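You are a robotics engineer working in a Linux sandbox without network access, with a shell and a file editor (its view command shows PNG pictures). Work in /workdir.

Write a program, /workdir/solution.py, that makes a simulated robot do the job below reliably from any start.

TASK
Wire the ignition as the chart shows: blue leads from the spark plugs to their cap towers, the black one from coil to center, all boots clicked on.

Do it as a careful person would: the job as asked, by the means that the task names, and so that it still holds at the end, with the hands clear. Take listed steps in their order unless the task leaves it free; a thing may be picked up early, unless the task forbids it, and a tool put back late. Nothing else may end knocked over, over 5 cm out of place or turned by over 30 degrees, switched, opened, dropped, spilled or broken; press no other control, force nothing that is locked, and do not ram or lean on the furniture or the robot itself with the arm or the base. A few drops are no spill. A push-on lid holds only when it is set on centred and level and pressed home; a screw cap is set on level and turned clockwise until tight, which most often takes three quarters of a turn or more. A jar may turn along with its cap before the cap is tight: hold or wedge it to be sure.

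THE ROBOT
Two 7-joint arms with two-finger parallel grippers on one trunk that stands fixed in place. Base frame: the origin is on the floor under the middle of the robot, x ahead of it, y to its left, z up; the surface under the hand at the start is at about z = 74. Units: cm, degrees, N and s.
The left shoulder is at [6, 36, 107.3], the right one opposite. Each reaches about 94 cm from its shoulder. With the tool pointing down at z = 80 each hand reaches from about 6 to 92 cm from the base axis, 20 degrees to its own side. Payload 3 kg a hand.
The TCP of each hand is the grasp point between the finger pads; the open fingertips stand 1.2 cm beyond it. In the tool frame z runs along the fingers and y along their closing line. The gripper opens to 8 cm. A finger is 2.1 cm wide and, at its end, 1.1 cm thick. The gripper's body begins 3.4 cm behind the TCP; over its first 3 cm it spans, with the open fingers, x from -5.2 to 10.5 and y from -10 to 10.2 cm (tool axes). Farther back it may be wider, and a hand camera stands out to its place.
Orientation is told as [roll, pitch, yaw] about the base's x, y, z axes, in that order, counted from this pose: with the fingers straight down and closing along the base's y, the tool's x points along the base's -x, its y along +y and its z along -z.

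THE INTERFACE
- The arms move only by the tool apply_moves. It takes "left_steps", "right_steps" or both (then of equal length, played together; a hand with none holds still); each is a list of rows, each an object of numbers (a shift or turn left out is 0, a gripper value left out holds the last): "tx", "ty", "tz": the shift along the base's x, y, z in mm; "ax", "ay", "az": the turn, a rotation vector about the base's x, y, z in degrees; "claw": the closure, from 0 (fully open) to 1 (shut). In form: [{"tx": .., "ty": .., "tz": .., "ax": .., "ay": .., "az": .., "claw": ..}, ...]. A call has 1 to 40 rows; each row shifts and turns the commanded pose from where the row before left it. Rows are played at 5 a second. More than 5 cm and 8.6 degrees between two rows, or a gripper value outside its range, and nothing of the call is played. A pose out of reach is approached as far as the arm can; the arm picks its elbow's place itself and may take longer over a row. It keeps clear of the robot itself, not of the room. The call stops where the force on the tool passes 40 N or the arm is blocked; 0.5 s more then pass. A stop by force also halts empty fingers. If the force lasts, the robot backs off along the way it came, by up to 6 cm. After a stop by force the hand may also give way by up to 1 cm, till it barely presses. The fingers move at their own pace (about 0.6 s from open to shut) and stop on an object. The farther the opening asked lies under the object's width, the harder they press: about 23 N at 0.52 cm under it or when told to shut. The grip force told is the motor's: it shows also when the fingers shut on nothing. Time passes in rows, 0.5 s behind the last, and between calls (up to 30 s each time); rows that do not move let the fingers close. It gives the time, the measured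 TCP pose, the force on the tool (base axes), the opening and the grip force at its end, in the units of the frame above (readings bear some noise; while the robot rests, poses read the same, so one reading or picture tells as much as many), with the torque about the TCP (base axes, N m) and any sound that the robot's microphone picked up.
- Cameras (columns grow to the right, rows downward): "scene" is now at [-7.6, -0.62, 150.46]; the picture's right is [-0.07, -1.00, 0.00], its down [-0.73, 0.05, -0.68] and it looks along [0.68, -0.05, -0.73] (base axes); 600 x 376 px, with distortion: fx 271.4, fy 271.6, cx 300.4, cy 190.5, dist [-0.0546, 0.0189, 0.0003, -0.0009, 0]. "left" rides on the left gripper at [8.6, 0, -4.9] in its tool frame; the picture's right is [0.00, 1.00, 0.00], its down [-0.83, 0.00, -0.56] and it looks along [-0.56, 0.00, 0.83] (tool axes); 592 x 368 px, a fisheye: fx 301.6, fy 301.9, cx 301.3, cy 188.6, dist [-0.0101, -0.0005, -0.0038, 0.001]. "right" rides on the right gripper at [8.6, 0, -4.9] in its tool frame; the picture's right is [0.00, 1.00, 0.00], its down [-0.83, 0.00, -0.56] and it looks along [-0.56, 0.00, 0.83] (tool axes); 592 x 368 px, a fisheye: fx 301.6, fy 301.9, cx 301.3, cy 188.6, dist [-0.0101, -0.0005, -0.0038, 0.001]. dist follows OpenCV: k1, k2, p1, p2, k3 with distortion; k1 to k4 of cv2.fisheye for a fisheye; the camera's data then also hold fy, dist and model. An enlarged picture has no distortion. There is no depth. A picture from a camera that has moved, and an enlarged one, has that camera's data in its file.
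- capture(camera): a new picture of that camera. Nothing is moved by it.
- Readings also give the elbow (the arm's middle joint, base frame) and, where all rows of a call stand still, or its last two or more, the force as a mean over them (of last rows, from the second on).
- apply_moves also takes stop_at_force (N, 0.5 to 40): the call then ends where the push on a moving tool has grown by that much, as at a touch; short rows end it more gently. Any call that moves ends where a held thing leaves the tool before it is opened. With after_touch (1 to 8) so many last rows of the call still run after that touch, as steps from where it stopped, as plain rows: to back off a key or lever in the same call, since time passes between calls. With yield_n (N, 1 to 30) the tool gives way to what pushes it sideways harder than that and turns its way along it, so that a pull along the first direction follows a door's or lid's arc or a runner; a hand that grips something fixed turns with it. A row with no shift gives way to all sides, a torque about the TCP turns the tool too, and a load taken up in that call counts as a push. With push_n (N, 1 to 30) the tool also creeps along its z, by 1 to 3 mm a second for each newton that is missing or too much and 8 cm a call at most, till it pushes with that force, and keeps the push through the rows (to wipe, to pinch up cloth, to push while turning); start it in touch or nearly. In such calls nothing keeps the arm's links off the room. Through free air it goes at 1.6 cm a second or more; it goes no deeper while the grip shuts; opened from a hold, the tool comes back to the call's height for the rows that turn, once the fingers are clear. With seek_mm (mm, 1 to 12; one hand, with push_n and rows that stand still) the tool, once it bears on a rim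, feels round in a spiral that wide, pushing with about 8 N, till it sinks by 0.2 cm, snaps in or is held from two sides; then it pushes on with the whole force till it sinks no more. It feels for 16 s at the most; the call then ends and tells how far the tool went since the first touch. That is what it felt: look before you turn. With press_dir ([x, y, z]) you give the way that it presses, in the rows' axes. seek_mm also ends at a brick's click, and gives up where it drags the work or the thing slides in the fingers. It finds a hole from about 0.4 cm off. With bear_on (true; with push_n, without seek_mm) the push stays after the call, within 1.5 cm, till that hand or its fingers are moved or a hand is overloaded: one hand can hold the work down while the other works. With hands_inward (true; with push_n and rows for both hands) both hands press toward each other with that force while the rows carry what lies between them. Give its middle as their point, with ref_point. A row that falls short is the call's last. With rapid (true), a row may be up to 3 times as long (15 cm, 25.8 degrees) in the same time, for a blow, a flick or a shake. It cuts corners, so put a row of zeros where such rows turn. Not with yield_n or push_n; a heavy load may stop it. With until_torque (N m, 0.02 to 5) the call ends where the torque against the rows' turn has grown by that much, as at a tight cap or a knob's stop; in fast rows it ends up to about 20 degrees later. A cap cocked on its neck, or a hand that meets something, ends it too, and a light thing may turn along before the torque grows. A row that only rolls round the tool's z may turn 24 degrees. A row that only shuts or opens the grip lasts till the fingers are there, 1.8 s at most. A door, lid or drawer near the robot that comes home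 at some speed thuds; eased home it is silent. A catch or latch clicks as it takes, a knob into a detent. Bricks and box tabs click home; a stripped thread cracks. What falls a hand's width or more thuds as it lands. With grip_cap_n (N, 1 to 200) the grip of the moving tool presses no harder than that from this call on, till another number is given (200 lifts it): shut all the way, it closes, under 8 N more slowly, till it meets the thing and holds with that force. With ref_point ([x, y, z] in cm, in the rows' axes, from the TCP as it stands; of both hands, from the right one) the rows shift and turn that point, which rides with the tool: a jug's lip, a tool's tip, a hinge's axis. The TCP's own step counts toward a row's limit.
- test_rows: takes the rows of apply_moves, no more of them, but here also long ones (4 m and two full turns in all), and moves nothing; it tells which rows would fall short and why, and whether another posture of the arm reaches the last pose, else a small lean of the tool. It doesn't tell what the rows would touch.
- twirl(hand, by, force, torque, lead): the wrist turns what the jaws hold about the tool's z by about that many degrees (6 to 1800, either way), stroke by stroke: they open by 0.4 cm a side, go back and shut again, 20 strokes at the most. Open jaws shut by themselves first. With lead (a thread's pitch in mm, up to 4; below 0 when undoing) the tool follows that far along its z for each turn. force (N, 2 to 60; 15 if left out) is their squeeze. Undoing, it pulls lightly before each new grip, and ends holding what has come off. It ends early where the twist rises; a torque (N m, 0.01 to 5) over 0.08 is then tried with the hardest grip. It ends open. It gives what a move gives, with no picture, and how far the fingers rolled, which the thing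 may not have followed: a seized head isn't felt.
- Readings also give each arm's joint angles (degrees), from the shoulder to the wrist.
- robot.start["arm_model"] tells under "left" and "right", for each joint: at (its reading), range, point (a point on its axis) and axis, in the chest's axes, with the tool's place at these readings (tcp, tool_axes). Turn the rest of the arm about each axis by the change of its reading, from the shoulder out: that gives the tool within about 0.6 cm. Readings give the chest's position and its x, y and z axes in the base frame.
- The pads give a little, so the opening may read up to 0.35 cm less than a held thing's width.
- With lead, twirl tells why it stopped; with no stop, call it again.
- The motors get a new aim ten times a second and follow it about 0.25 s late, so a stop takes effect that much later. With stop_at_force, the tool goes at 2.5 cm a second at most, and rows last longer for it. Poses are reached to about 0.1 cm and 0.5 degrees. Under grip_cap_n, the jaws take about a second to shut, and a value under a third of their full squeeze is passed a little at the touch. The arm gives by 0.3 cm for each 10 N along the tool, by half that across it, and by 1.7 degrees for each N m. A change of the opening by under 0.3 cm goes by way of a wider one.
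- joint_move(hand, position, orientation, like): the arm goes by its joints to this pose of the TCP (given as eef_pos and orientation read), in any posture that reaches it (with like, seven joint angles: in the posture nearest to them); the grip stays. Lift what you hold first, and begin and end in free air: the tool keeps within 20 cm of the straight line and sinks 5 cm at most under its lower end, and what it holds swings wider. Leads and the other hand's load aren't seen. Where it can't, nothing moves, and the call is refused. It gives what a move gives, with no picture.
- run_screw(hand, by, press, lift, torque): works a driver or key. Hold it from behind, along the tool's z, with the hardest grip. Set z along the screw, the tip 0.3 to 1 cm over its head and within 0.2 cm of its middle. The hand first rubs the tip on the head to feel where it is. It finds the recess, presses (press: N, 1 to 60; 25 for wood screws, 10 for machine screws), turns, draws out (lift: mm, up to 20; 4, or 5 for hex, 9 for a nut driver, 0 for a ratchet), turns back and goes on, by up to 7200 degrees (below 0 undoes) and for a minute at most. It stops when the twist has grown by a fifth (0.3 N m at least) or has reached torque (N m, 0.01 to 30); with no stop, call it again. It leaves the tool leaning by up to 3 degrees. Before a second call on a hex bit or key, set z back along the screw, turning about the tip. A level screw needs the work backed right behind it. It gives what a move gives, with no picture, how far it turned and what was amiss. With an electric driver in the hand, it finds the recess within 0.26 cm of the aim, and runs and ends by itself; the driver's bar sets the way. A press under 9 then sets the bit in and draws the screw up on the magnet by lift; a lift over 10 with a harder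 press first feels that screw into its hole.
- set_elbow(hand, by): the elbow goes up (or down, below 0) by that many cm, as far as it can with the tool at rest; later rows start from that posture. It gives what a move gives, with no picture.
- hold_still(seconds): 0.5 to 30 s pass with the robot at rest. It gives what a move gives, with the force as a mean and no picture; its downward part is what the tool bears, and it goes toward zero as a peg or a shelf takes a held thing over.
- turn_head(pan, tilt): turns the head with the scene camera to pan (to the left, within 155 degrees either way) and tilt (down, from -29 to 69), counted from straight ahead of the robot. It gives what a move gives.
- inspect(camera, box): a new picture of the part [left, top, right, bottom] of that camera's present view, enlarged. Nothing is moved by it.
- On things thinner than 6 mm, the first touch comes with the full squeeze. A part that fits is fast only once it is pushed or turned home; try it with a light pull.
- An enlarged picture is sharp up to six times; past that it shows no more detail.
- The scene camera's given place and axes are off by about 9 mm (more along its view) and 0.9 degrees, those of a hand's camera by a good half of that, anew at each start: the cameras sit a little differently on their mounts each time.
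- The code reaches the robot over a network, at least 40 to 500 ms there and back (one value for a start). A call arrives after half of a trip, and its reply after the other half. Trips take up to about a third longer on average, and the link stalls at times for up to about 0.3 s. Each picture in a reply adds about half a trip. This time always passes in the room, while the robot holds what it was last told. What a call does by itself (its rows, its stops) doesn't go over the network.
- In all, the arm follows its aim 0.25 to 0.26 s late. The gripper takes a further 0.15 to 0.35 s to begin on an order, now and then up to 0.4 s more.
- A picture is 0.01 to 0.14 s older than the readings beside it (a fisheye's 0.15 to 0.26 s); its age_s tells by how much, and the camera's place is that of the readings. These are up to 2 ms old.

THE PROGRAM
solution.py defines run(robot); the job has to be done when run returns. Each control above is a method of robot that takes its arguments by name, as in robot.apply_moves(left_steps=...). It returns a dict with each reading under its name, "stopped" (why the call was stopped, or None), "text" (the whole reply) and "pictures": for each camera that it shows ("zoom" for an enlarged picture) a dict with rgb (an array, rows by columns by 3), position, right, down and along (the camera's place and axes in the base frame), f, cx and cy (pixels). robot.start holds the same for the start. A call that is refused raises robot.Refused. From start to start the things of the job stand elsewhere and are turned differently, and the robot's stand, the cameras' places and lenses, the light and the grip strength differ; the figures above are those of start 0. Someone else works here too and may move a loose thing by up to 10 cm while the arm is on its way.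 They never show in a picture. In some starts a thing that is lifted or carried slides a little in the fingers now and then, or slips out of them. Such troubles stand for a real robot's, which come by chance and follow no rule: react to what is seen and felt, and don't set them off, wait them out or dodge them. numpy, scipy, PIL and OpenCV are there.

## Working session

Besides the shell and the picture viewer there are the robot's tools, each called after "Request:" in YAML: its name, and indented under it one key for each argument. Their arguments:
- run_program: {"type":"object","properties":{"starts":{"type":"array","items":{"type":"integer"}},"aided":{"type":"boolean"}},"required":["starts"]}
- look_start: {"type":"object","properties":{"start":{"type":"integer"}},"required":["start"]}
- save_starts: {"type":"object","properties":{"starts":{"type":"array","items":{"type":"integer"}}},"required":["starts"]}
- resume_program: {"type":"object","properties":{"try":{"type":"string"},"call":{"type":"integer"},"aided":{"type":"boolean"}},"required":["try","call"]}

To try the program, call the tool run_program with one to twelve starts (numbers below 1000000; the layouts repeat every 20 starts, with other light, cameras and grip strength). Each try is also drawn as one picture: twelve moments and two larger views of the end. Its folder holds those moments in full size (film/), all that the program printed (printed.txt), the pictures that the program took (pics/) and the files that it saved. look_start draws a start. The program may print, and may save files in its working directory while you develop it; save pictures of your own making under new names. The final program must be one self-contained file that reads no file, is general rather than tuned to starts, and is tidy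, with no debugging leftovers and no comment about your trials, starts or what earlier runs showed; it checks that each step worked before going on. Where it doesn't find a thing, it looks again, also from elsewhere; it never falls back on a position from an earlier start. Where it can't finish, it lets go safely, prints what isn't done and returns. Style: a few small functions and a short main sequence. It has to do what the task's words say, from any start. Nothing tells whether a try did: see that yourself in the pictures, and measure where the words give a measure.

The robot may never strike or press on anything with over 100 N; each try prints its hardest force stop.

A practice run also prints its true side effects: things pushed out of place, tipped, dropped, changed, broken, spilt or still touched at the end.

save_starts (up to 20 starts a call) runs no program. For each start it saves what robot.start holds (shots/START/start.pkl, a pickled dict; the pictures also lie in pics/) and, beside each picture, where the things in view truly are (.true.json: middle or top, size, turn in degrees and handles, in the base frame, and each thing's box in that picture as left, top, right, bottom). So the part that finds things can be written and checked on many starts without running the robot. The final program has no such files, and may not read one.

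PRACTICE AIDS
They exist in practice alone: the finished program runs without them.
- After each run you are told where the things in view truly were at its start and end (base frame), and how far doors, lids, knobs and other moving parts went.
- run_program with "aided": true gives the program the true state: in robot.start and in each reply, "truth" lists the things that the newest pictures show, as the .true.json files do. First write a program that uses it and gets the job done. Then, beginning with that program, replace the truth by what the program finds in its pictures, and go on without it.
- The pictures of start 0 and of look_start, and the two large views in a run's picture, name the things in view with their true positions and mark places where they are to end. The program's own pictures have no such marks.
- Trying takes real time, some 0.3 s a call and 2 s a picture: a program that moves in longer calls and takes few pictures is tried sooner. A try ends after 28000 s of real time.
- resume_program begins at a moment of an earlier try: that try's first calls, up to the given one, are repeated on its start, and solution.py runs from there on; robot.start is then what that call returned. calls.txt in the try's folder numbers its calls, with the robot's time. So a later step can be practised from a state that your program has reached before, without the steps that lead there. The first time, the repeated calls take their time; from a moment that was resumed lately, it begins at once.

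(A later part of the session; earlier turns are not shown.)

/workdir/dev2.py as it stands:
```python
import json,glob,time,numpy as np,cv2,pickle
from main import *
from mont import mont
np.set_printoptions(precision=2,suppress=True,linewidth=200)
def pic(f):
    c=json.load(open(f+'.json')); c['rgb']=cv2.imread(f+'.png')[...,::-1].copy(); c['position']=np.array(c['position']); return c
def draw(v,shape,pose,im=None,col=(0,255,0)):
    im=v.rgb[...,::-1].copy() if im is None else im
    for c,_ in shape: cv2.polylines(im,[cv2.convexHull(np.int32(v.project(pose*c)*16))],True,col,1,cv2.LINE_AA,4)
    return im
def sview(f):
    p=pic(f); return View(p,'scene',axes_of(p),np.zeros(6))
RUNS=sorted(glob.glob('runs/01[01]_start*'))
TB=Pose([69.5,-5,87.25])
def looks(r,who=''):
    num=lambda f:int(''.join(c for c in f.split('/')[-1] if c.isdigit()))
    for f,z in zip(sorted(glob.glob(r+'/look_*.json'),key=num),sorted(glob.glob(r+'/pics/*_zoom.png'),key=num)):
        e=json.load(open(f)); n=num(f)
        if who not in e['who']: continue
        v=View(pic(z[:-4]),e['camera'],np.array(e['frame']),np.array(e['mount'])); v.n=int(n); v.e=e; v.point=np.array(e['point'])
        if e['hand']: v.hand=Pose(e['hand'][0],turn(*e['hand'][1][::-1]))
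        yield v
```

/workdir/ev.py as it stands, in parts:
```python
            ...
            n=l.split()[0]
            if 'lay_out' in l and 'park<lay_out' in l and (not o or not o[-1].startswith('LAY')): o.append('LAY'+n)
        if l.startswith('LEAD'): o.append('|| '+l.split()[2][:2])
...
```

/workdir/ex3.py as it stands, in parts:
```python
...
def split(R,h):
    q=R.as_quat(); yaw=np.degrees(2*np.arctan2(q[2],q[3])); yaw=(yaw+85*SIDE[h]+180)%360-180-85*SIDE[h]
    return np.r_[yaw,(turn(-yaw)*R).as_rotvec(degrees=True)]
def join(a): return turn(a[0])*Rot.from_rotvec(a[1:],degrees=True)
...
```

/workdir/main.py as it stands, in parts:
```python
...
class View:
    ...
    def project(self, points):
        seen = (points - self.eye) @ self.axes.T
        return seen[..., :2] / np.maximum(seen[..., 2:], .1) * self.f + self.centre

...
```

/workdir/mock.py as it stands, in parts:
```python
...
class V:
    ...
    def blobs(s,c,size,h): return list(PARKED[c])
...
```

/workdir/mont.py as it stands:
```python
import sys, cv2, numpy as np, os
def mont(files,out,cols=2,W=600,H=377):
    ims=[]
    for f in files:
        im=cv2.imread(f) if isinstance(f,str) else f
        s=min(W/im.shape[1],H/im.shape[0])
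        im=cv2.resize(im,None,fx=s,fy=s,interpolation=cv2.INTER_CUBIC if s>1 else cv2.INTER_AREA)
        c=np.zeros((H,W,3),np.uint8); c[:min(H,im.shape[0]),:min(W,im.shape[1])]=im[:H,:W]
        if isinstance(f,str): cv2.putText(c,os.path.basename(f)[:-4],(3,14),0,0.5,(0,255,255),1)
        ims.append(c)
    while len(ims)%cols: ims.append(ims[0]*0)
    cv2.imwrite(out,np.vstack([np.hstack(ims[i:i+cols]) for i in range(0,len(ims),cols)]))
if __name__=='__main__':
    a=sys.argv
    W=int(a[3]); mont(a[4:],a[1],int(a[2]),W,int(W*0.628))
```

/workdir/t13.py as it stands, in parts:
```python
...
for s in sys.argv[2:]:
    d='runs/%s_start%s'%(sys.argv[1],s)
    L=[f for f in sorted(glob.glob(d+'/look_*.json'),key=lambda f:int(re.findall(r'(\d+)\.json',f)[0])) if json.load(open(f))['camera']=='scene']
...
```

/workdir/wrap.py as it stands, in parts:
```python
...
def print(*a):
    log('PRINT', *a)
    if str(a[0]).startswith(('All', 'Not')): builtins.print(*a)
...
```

View /workdir/m.jpg

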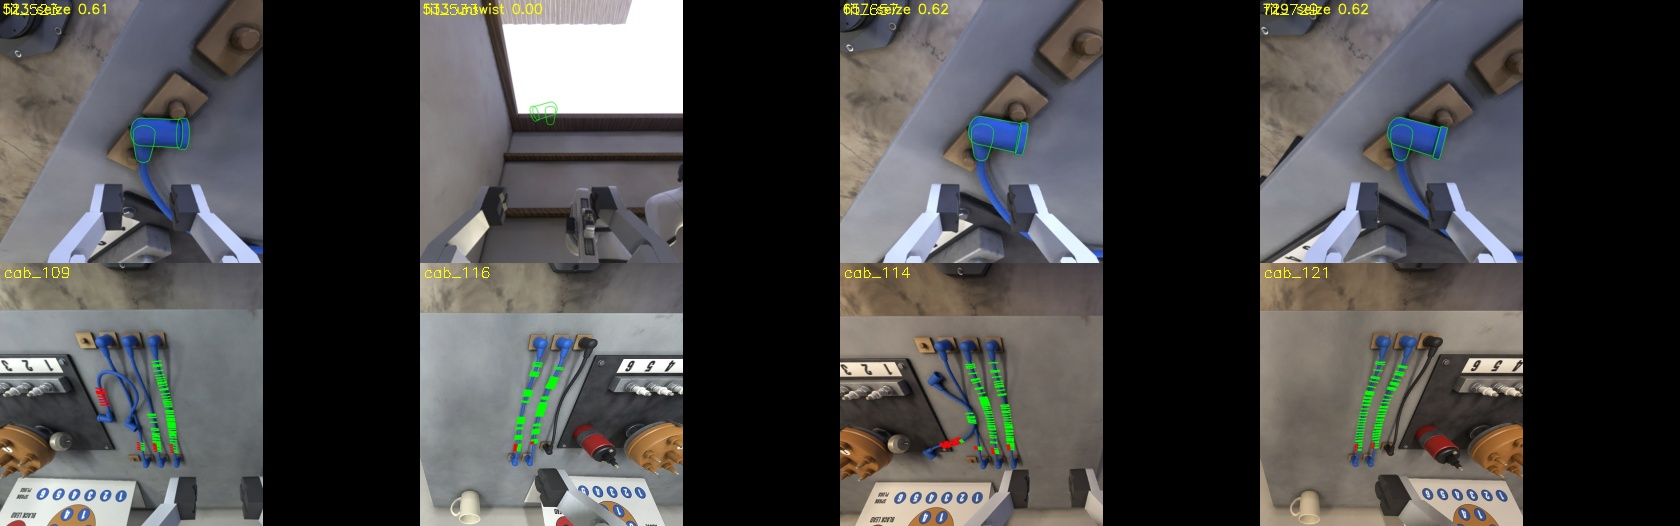

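```bash
cd /workdir && sh() { awk -v a=$2 -v b=$3 '/^#/{n=substr($1,2)+0} /^   (FIT|CABLES)/{n=$2+0} n>=a&&n<=b' runs/020_start$1/out.txt | sed -E 's/np.float64//g; s/<park_empty//; s/<lay_out/<LO/; s/[\(\)]//g' | grep -v "park" | cut -c1-${4:-210}; echo; }; sh 0 306 310 260; sh 2 1004 1008 260; sh 5 309 314 230; sh 5 350 352 230;  sh 2 1075 1100 150 | grep -v "FIT"; grep -h -A1 "seize<unplug.* 1\.[67]" runs/020*/out.txt | grep hang | sed 's/np.float64//g' | cut -c1-130
```

```text
   FIT 306 seize<unplug left score 0.66 [ 55.59 -11.82  82.69] [ 1. -2. 22.] vs guess [ 0.13 -0.05 -0.26] [ 0.6 -1.8 -6.4] ERR [ 0.2   0.05 -0.09] true yaw 21.0 tilt 2 1.9s
#307 516.2 seize<unplug 'l', [55.23, -12.06, 84.99], [1, -9, 21], [1, 1, 0], 2.73
#308 517.9 seize<unplug 'l', [55.46, -11.78, 82.19], [1, -9, 22], [-1, 0, 0], 2.73
#309 519.1 seize<unplug 'l', [55.52, -11.88, 82.26], [0, -9, 22], [3, -3, 0], 1.72
#310 524.7 hang<catch 'l', [62.89, 9.25, 124.36], [0, -7, -16], [-1, 0, 0], 0.02 heard: pop, thud, thud stopped in row 26 left hand: the held thing left the tool; the commanded pose is now the measured one
PRINT lead 5: the left hand lost its boot

   FIT 1004 seize<unplug right score 0.66 [55.32 -7.25 82.86] [ -0.  -5. -19.] vs guess [-0.12 -0.03 -0.09] [ 0.2 -5.1  7.9] ERR [-0.04  0.01  0.02] true yaw -20.0 tilt 5 2.6s
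#1005 2032.4 seize<unplug 'r', [54.91, -6.96, 84.94], [0, -12, -19], [0, 1, 0], 2.76
#1006 2034.2 seize<unplug 'r', [55.36, -7.41, 82.4], [0, -12, -20], [0, 0, 0], 2.75
#1007 2035.7 seize<unplug 'r', [55.39, -7.32, 82.43], [0, -12, -20], [1, 2, 2], 1.75
#1008 2041.4 hang<catch 'r', [67.22, -21.53, 124.15], [-1, -8, 14], [0, 0, 0], 0.0 heard: pop, thud stopped in row 25 right hand: the held thing left the tool; the commanded pose is now the measured one
PRINT lead 4: the right hand lost its boot

PRINT lead 5: a hand fell short of its aim
#314 530.4 hang<catch 'r', [60.79, -16.51, 120.8], [0, -7, 115], [0, 0, 1], 0.0 heard: thud stopped in row 17 right hand: the held thing left the tool; the commanded pose is now the measured one
PRINT lead 5: the right hand lost its boot

#350 601.8 seize<catch 'l', [63.3, -34.65, 105.68], [-172, -75, 80], [0, 0, 0], 1.73
#351 608.0 spread<catch 'l', [61.15, -12.47, 103.39], [-1, -39, -89], [0, 1, 0], 1.73 'r', [58.29, -28.32, 110.9], [0, 30, 73], [0, 0, 0], 0.98 left hand out of reach, approached as far as the arm can: row 10 row 10: the arm would
PRINT lead 5: a hand fell short of its aim
#352 608.7 lift<hang<catch 'l', [61.15, -12.59, 103.48], [-2, -39, -89], [1, 0, 0], 1.73 'r', [58.28, -28.36, 110.9], [0, 30, 73], [-1, 0, 0], 0.98

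#1076 2191.1 fit 'l', [74.12, 11.07, 96.79], [0, -7, -135], [-1, 0, 0], 1.76 'r', [55.03, -7.53, 86.91], [0, -7, -27], [0, 0, -1], 1.8
#1077 2192.0 click_on<fit 'r', [55.37, -7.33, 87.16], [0, -7, -27], [0, -1, -1], 1.8
#1081 2199.2 click_on<fit 'r', [55.73, -7.61, 84.05], [0, -6, -26], [1, 0, 2], 1.79
#1082 2201.7 click_on<fit 'r', [55.88, -7.53, 81.96], [0, -6, -26], [0, -1, 0], 1.79
#1083 2209.2 click_on<fit 'r', [55.9, -7.53, 81.92], [-1, -5, -26], [-1, 0, 1], 1.79 the right tool went since the first touch: [0.01, 0.0, -0.04] sto
#1084 2210.6 click_on<fit 'r', [55.94, -7.52, 83.9], [-1, -5, -26], [0, 1, 0], 1.79
#1085 2211.7 click_on<fit 'r', [55.73, -7.65, 86.54], [0, -6, -26], [0, 0, 0], 1.79
#1089 2218.1 click_on<fit 'r', [55.9, -7.52, 84.07], [0, -6, -26], [0, 1, 0], 1.79
#1090 2220.3 click_on<fit 'r', [55.89, -7.48, 81.93], [0, -6, -25], [-3, 0, 2], 1.79
#1091 2226.2 click_on<fit 'r', [55.87, -7.5, 81.93], [0, -6, -26], [0, 1, 2], 1.79 the right tool went since the first touch: [-0.02, -0.01, 0.0] stop
#1092 2227.5 click_on<fit 'r', [55.94, -7.52, 83.78], [0, -6, -26], [0, -1, 0], 1.79
#1093 2228.7 click_on<fit 'r', [55.88, -7.45, 86.52], [0, -6, -26], [1, 0, 0], 1.79
#1097 2235.2 click_on<fit 'r', [56.07, -7.54, 84.18], [0, -6, -26], [0, 0, 0], 1.79
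#1098 2237.8 click_on<fit 'r', [55.9, -7.49, 81.91], [0, -6, -25], [3, 0, 1], 1.79
#1099 2244.8 click_on<fit 'r', [55.92, -7.49, 81.87], [-1, -5, -25], [1, 0, 1], 1.79 the right tool went since the first touch: [0.02, 0.0, -0.04] sto
#1100 2246.2 click_on<fit 'r', [56.02, -7.54, 83.84], [-1, -5, -26], [0, 0, 0], 1.79
PRINT lead 4: the boot does not click on

#310 524.7 hang<catch ('l', [62.89, 9.25, 124.36], [0, -7, -16], [-1, 0, 0], 0.02) heard: pop, thud, thud stopped in row 26 (left 
#204 323.5 hang<catch ('r', [58.26, -40.32, 133.51], [0, -7, 90], [0, 0, 0], 1.73) heard: pop
#819 1635.2 hang<catch ('l', [57.87, 30.23, 133.39], [0, -7, -90], [0, 0, 1], 1.71) heard: pop
#1008 2041.4 hang<catch ('r', [67.22, -21.53, 124.15], [-1, -8, 14], [0, 0, 0], 0.0) heard: pop, thud stopped in row 25 (right han
#782 1620.2 hang<catch ('r', [57.95, -40.26, 133.43], [0, -7, 90], [1, 0, 0], 1.72) heard: pop
#228 379.7 hang<catch ('r', [58.07, -40.39, 133.46], [0, -7, 90], [0, 1, 0], 1.71) heard: pop
#224 352.8 hang<catch ('r', [57.87, -40.03, 133.24], [0, -7, 90], [0, 0, -1], 1.68) heard: pop
```

```bash
cd /workdir && grep -E "^#(1083|1082) " runs/020_start2/out.txt | sed 's/np.float64//g' | cut -c1-420; grep -E "FIT (1072|1075|1080|1088|1096) " runs/020_start2/out.txt | cut -c1-200; grep -h "left the tool" runs/0{17,18,20}*/out.txt | sed 's/np.float64//g' | sed -E 's/\(left hand.*|\(right hand.*//' | cut -c1-170; python3 mont.py m.jpg 4 420 runs/020_start2/fit_{1080,1088,1096}.jpg runs/020_start2/fit_11[0-2]?.jpg
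```

```text
#1082 2201.7 click_on<fit ('r', [55.88, -7.53, 81.96], [0, -6, -26], [0, -1, 0], 1.79)
#1083 2209.2 click_on<fit ('r', [55.9, -7.53, 81.92], [-1, -5, -26], [-1, 0, 1], 1.79) the right tool went since the first touch: [0.01, 0.0, -0.04] stopped in row 5 (right hand): it sank and bears again, or is held from two sides; the commanded pose is now the measured one
   FIT 1072 check_grip<catch right score 0.32 [ 60.28 -27.29 103.  ] [-0. -2. 88.] vs guess [ 0.44 -0.13  0.47] [-0.7 -2.1 -1.7] ERR [ 1.52 -0.05 -0.64] true yaw 87.0 tilt 22 2.6s
   FIT 1075 check_grip<catch left score 0.59 [ 60.14  -1.26 103.  ] [  1.   0. -90.] vs guess [-0.6   0.11  0.48] [ 0.6  0.6 -0.1] ERR [-0.05  0.05 -0.11] true yaw -92.0 tilt 5 2.6s
   FIT 1080 check_grip<click_on<fit right score 0.37 [54.92 -7.03 88.48] [ -2.  -1. -29.] vs guess [-0.64 -0.01  0.76] [-1.8 -1.3 -1.5] ERR [ 0.51  0.   -0.32] true yaw -29.0 tilt 22 3.8s
   FIT 1088 check_grip<click_on<fit right score 0.43 [55.32 -7.32 87.77] [ -3.  -1. -27.] vs guess [0.01 0.08 0.01] [-1.5 -1.2 -0.1] ERR [ 0.46  0.09 -0.32] true yaw -27.0 tilt 19 3.2s
   FIT 1096 check_grip<click_on<fit right score 0.44 [55.41 -7.13 87.83] [ -3.  -1. -27.] vs guess [-0.04  0.05  0.08] [-1.4 -1.3  0.3] ERR [ 0.37  0.04 -0.27] true yaw -26.0 tilt 18 3.2s
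#317 551.6 hang ('l', [63.51, 9.71, 124.35], [0, -7, -6], [-1, 1, 1], 0.0) heard: pop, thud, thud stopped in row 26 
#284 477.5 hang ('r', [50.21, -33.52, 109.59], [0, -7, 180], [-1, -1, 0], 0.0) heard: thud stopped in row 19 
#310 524.7 hang<catch ('l', [62.89, 9.25, 124.36], [0, -7, -16], [-1, 0, 0], 0.02) heard: pop, thud, thud stopped in row 26 
#872 1456.6 hang<catch ('r', [46.97, -38.84, 79.55], [0, -42, -58], [0, 1, 1], 0.0) stopped in row 3 
#1008 2041.4 hang<catch ('r', [67.22, -21.53, 124.15], [-1, -8, 14], [0, 0, 0], 0.0) heard: pop, thud stopped in row 25 
#306 597.9 hang<catch ('r', [57.62, -31.31, 89.47], [0, -7, -8], [0, 0, 0], 0.0) stopped in row 9 
#314 530.4 hang<catch ('r', [60.79, -16.51, 120.8], [0, -7, 115], [0, 0, 1], 0.0) heard: thud stopped in row 17 
#158 235.6 hang<catch ('l', [50.66, 21.46, 89.54], [0, -7, 0], [-1, 0, 0], 0.0) stopped in row 8 
```

View /workdir/m.jpg

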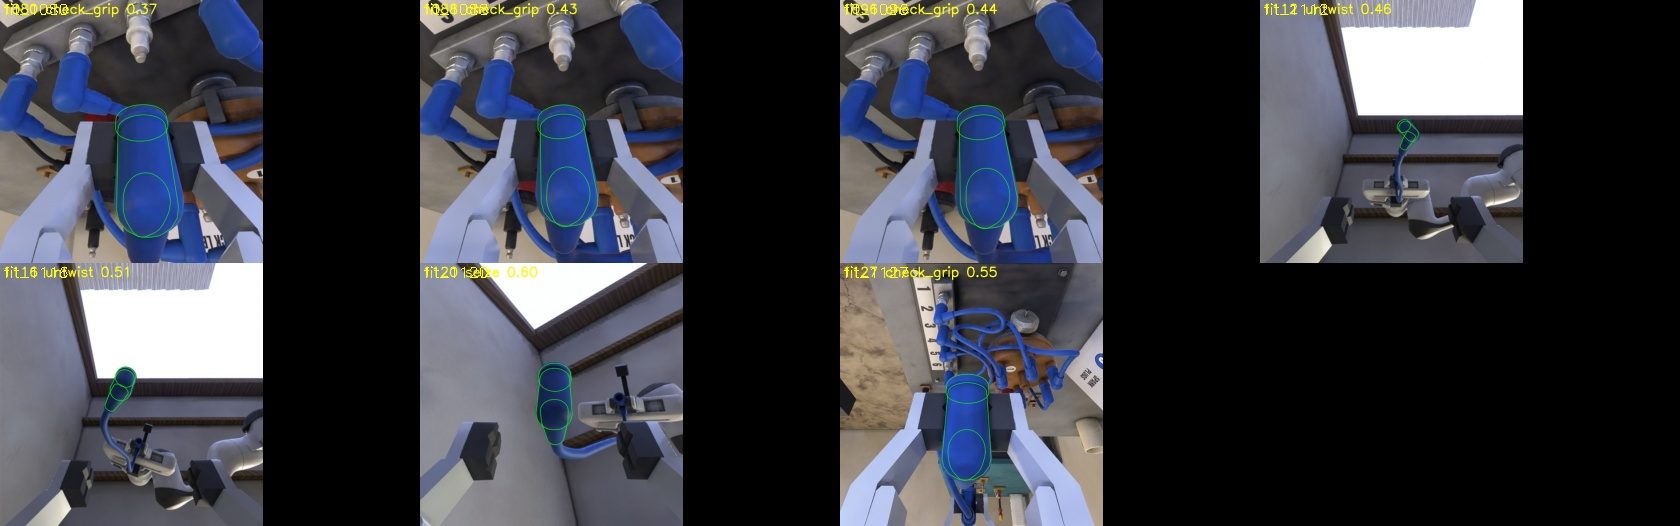

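```bash
cd /workdir && cat > t16.py <<'E'
from dev2 import *
import sys,os
ims=[]
for s,n in [a.split(':') for a in sys.argv[2:]]:
    v=next(v for v in looks('runs/%s_start%s'%(sys.argv[1],s),'pick') if v.camera=='scene' and v.n>int(n))
    g=np.mgrid[92:34:-.2,62:-72:-.2,75:76].transpose(1,2,3,0)[:,:,0]
    p=np.float32(v.project(g)); im=cv2.remap(v.rgb[...,::-1],p[...,0],p[...,1],cv2.INTER_LINEAR)
    for b in v.blobs('blue',.55,76): cv2.circle(im,(int((62-b[1])*5),int((92-b[0])*5)),9,(0,255,255),1)
    cv2.putText(im,s+':'+n,(5,280),0,.7,(0,255,255),2); ims.append(im)
while len(ims)%3: ims.append(ims[0]*0)
cv2.imwrite('m.jpg',np.vstack([np.hstack(ims[i:i+3]) for i in range(0,len(ims),3)]))
E
python3 t16.py 020 2:526 2:919 3:579 3:694 4:598 6:541 8:215 8:721 9:692 10:723 10:984 9:873
```

```text
(no output)
```

View /workdir/m.jpg

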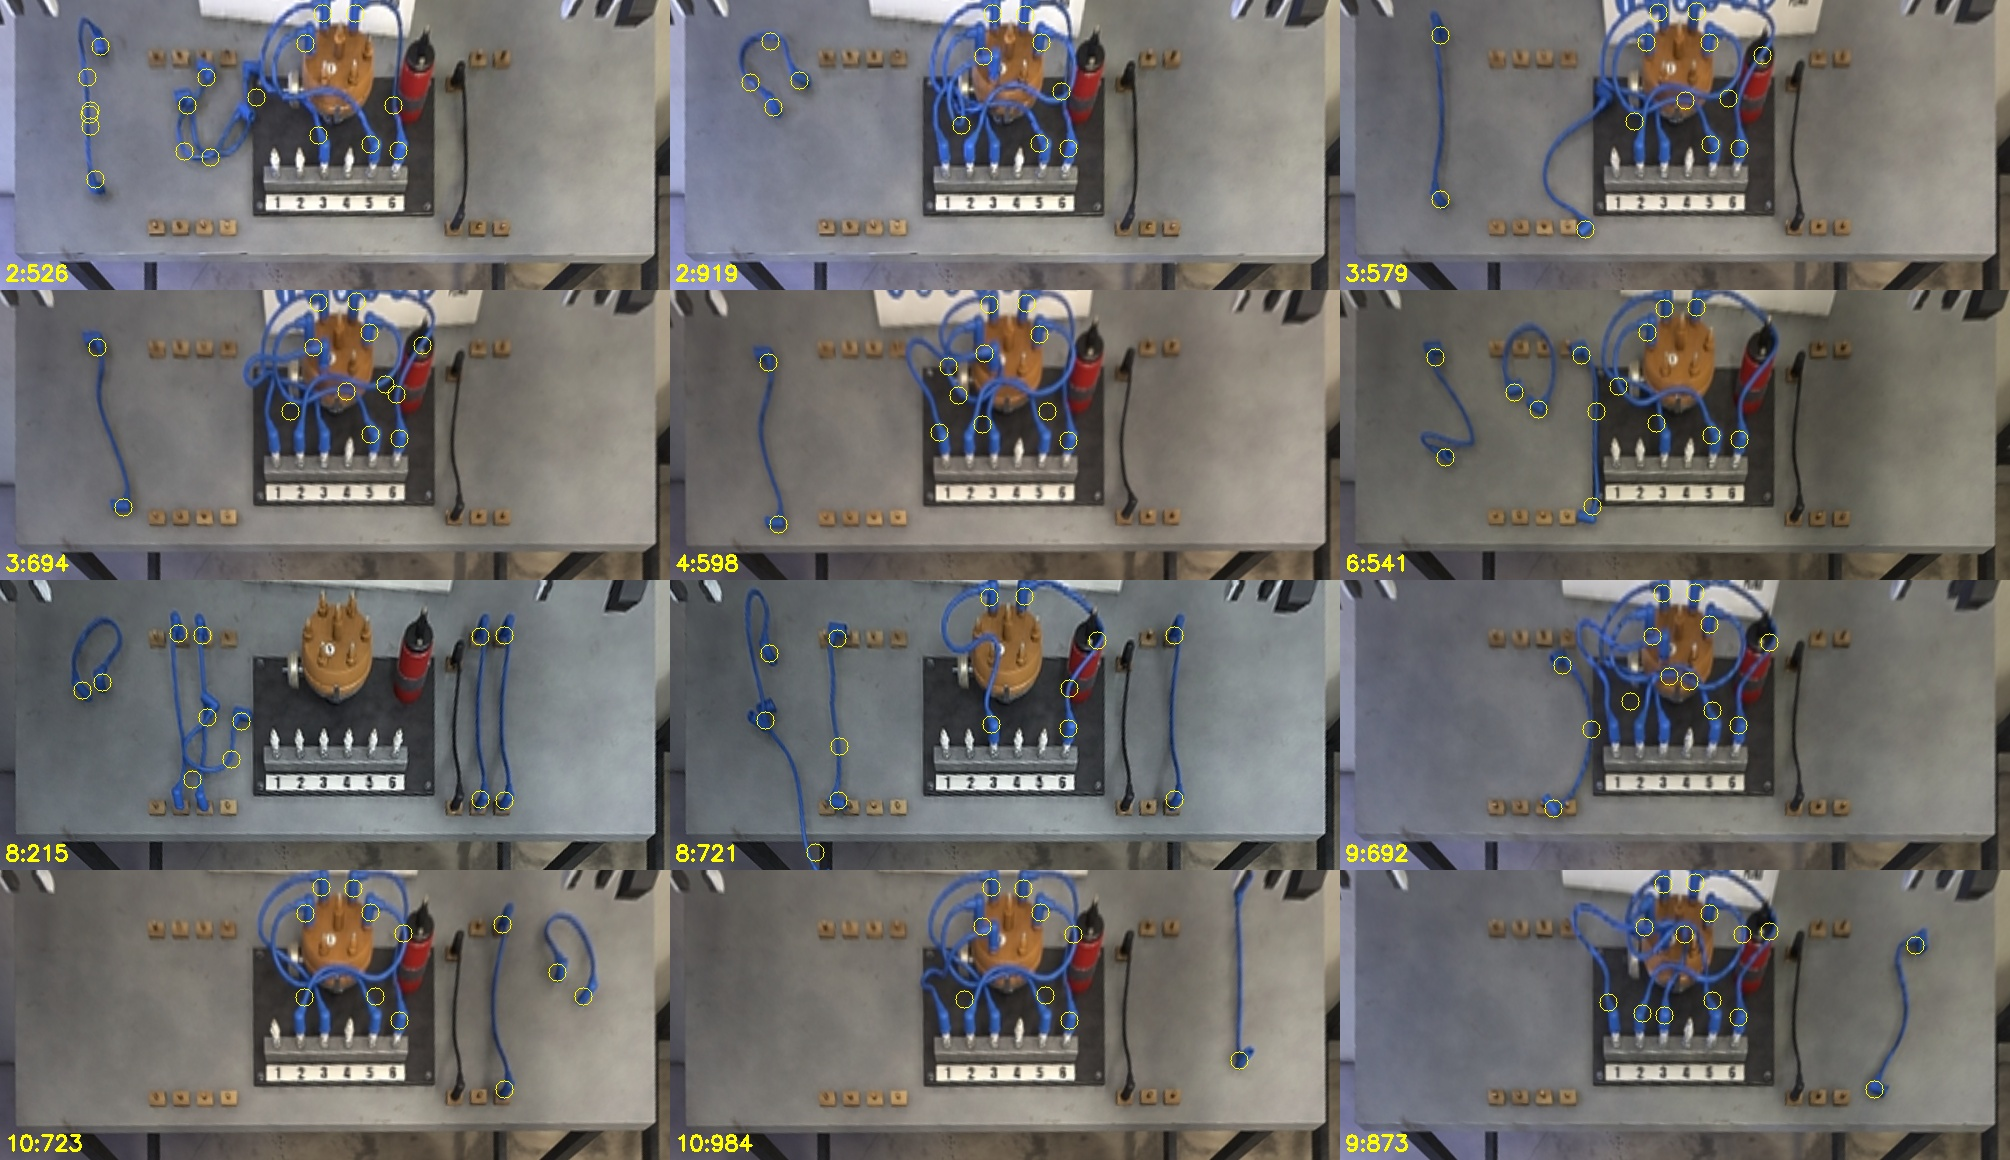

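```bash
cd /workdir && cat > t17.py <<'E'
from dev2 import *
import sys,os
fs=[]
for s,n in [a.split(':') for a in sys.argv[2:]]:
    r='runs/%s_start%s'%(sys.argv[1],s)
    fs.append(r+'/fit_%s.jpg'%n)
    L=[l for l in open(r+'/out.txt') if l.startswith('#') and int(l.split()[0][1:])<int(n) and ' hang<' in l or l.startswith('   FIT') and int(l.split()[1])<int(n)]
    print(s,n,*[l.replace('np.float64','')[:120].strip() for l in L[-2:]],sep='\n   ')
os.system('python3 mont.py m.jpg 5 380 '+' '.join(fs))
E
python3 t17.py 020 2:550 10:1008 9:848 2:1246 2:1236; grep -E "FIT 12[0-9][0-9] " runs/020_start2/out.txt | cut -c1-150 | sed -n 2,12p
```

```text
2
   550
   FIT 541 seize<pick left score 0.38 [82.01 41.62 76.31] [-10.   1. 173.] vs guess [ 1.08  0.35 -0.38] [-13.4  -8.6  -2
   #545 1076.8 hang<catch ('l', [57.81, 30.12, 133.82], [0, -7, -90], [0, 0, -1], 1.8)
10
   1008
   FIT 999 seize<pick right score 0.40 [ 53.62 -52.21  77.21] [  4. -36. 179.] vs guess [0.94 0.25 1.28] [ -1.6 -24.7  -
   #1003 1714.7 hang<catch ('r', [57.98, -40.19, 134.3], [0, -6, 90], [0, 0, 0], 1.81)
9
   848
   FIT 836 check_grip<catch left score 0.57 [ 60.11  -1.31 103.09] [ -1.   3. -89.] vs guess [-0.55  0.08  0.39] [-0.9
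   #843 1598.5 hang<catch ('r', [57.91, -39.85, 133.2], [0, -8, 89], [1, 0, -1], 1.62)
2
   1246
   #1237 2558.9 hang<catch ('l', [58.19, 30.0, 128.5], [0, -7, -90], [-1, 0, 0], 1.78)
   FIT 1242 untwist<catch right score 0.42 [ 64.89  27.12 100.57] [165. -85. -93.] vs guess [-6.03 -6.89 -8.41] [-17.4
2
   1236
   FIT 1228 untwist<catch right score 0.47 [ 59.39  16.98 104.17] [-78. -51.  71.] vs guess [-1.74 -1.39  1.46] [-93.1
   FIT 1232 untwist<catch right score 0.43 [ 57.99  17.96 104.83] [-106.  -80.  111.] vs guess [-1.15  0.    0.43] [-84.
   FIT 1208 check_grip<catch right score 0.61 [ 59.71 -27.85 102.79] [91.  4. 91.] vs guess [0.12 0.12 0.11] [ 1.5  0.2 -3.7]  3.2s
   FIT 1220 untwist<catch right score 0.46 [ 65.41  28.72 101.36] [  8. -74.  63.] vs guess [ -5.35  -7.41 -10.06] [-18.5  18.9  -4.1]  7.3s
   FIT 1224 untwist<catch right score 0.47 [ 59.38  16.93 104.11] [-77. -52.  68.] vs guess [-1.79 -1.38  1.51] [-94.8  40.9  23.4]  7.4s
   FIT 1228 untwist<catch right score 0.47 [ 59.39  16.98 104.17] [-78. -51.  71.] vs guess [-1.74 -1.39  1.46] [-93.1  41.7  25.3]  7.1s
   FIT 1232 untwist<catch right score 0.43 [ 57.99  17.96 104.83] [-106.  -80.  111.] vs guess [-1.15  0.    0.43] [-84.6   8.1  12.8]  5.5s
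   FIT 1242 untwist<catch right score 0.42 [ 64.89  27.12 100.57] [165. -85. -93.] vs guess [-6.03 -6.89 -8.41] [-17.4  -1.    0.1]  5.8s
   FIT 1246 untwist<catch right score 0.32 [ 61.81  18.38 105.2 ] [-132.  -71.  -67.] vs guess [-0.8  -3.81 -0.02] [ 70.5 -16.6   2. ]  6.6s
   FIT 1255 untwist<catch right score 0.42 [ 58.67  17.55 104.6 ] [-158.  -77.  176.] vs guess [-1.35 -0.68  0.86] [-71.4  -3.9  14.3]  8.2s
   FIT 1259 untwist<catch right score 0.54 [ 57.35  18.17 109.27] [ 72. -86.  91.] vs guess [ 3.27  0.64 -0.08] [73.5  7.3 -5.3]  6.3s
   FIT 1263 untwist<catch right score 0.49 [ 57.97  19.33 106.46] [-42. -84. 134.] vs guess [ 0.39  0.02 -1.05] [1.3 8.5 4.1]  6.6s
   FIT 1267 seize<catch right score 0.54 [ 57.94  18.67 106.02] [-75. -87. 166.] vs guess [-0.48  0.08  0.62] [-0.8 -3.6 -0.8]  2.2s[ WARN:0@0.030] global loadsave.cpp:275 findDecoder imread_('runs/020_start2/fit_1236.jpg'): can't open/read file: check file path/integrity
Traceback (most recent call last):
  File "/workdir/mont.py", line 15, in <module>
    W=int(a[3]); mont(a[4:],a[1],int(a[2]),W,int(W*0.628))
                 ~~~~^^^^^^^^^^^^^^^^^^^^^^^^^^^^^^^^^^^^^
  File "/workdir/mont.py", line 6, in mont
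    s=min(W/im.shape[1],H/im.shape[0])
            ^^^^^^^^
AttributeError: 'NoneType' object has no attribute 'shape'
```

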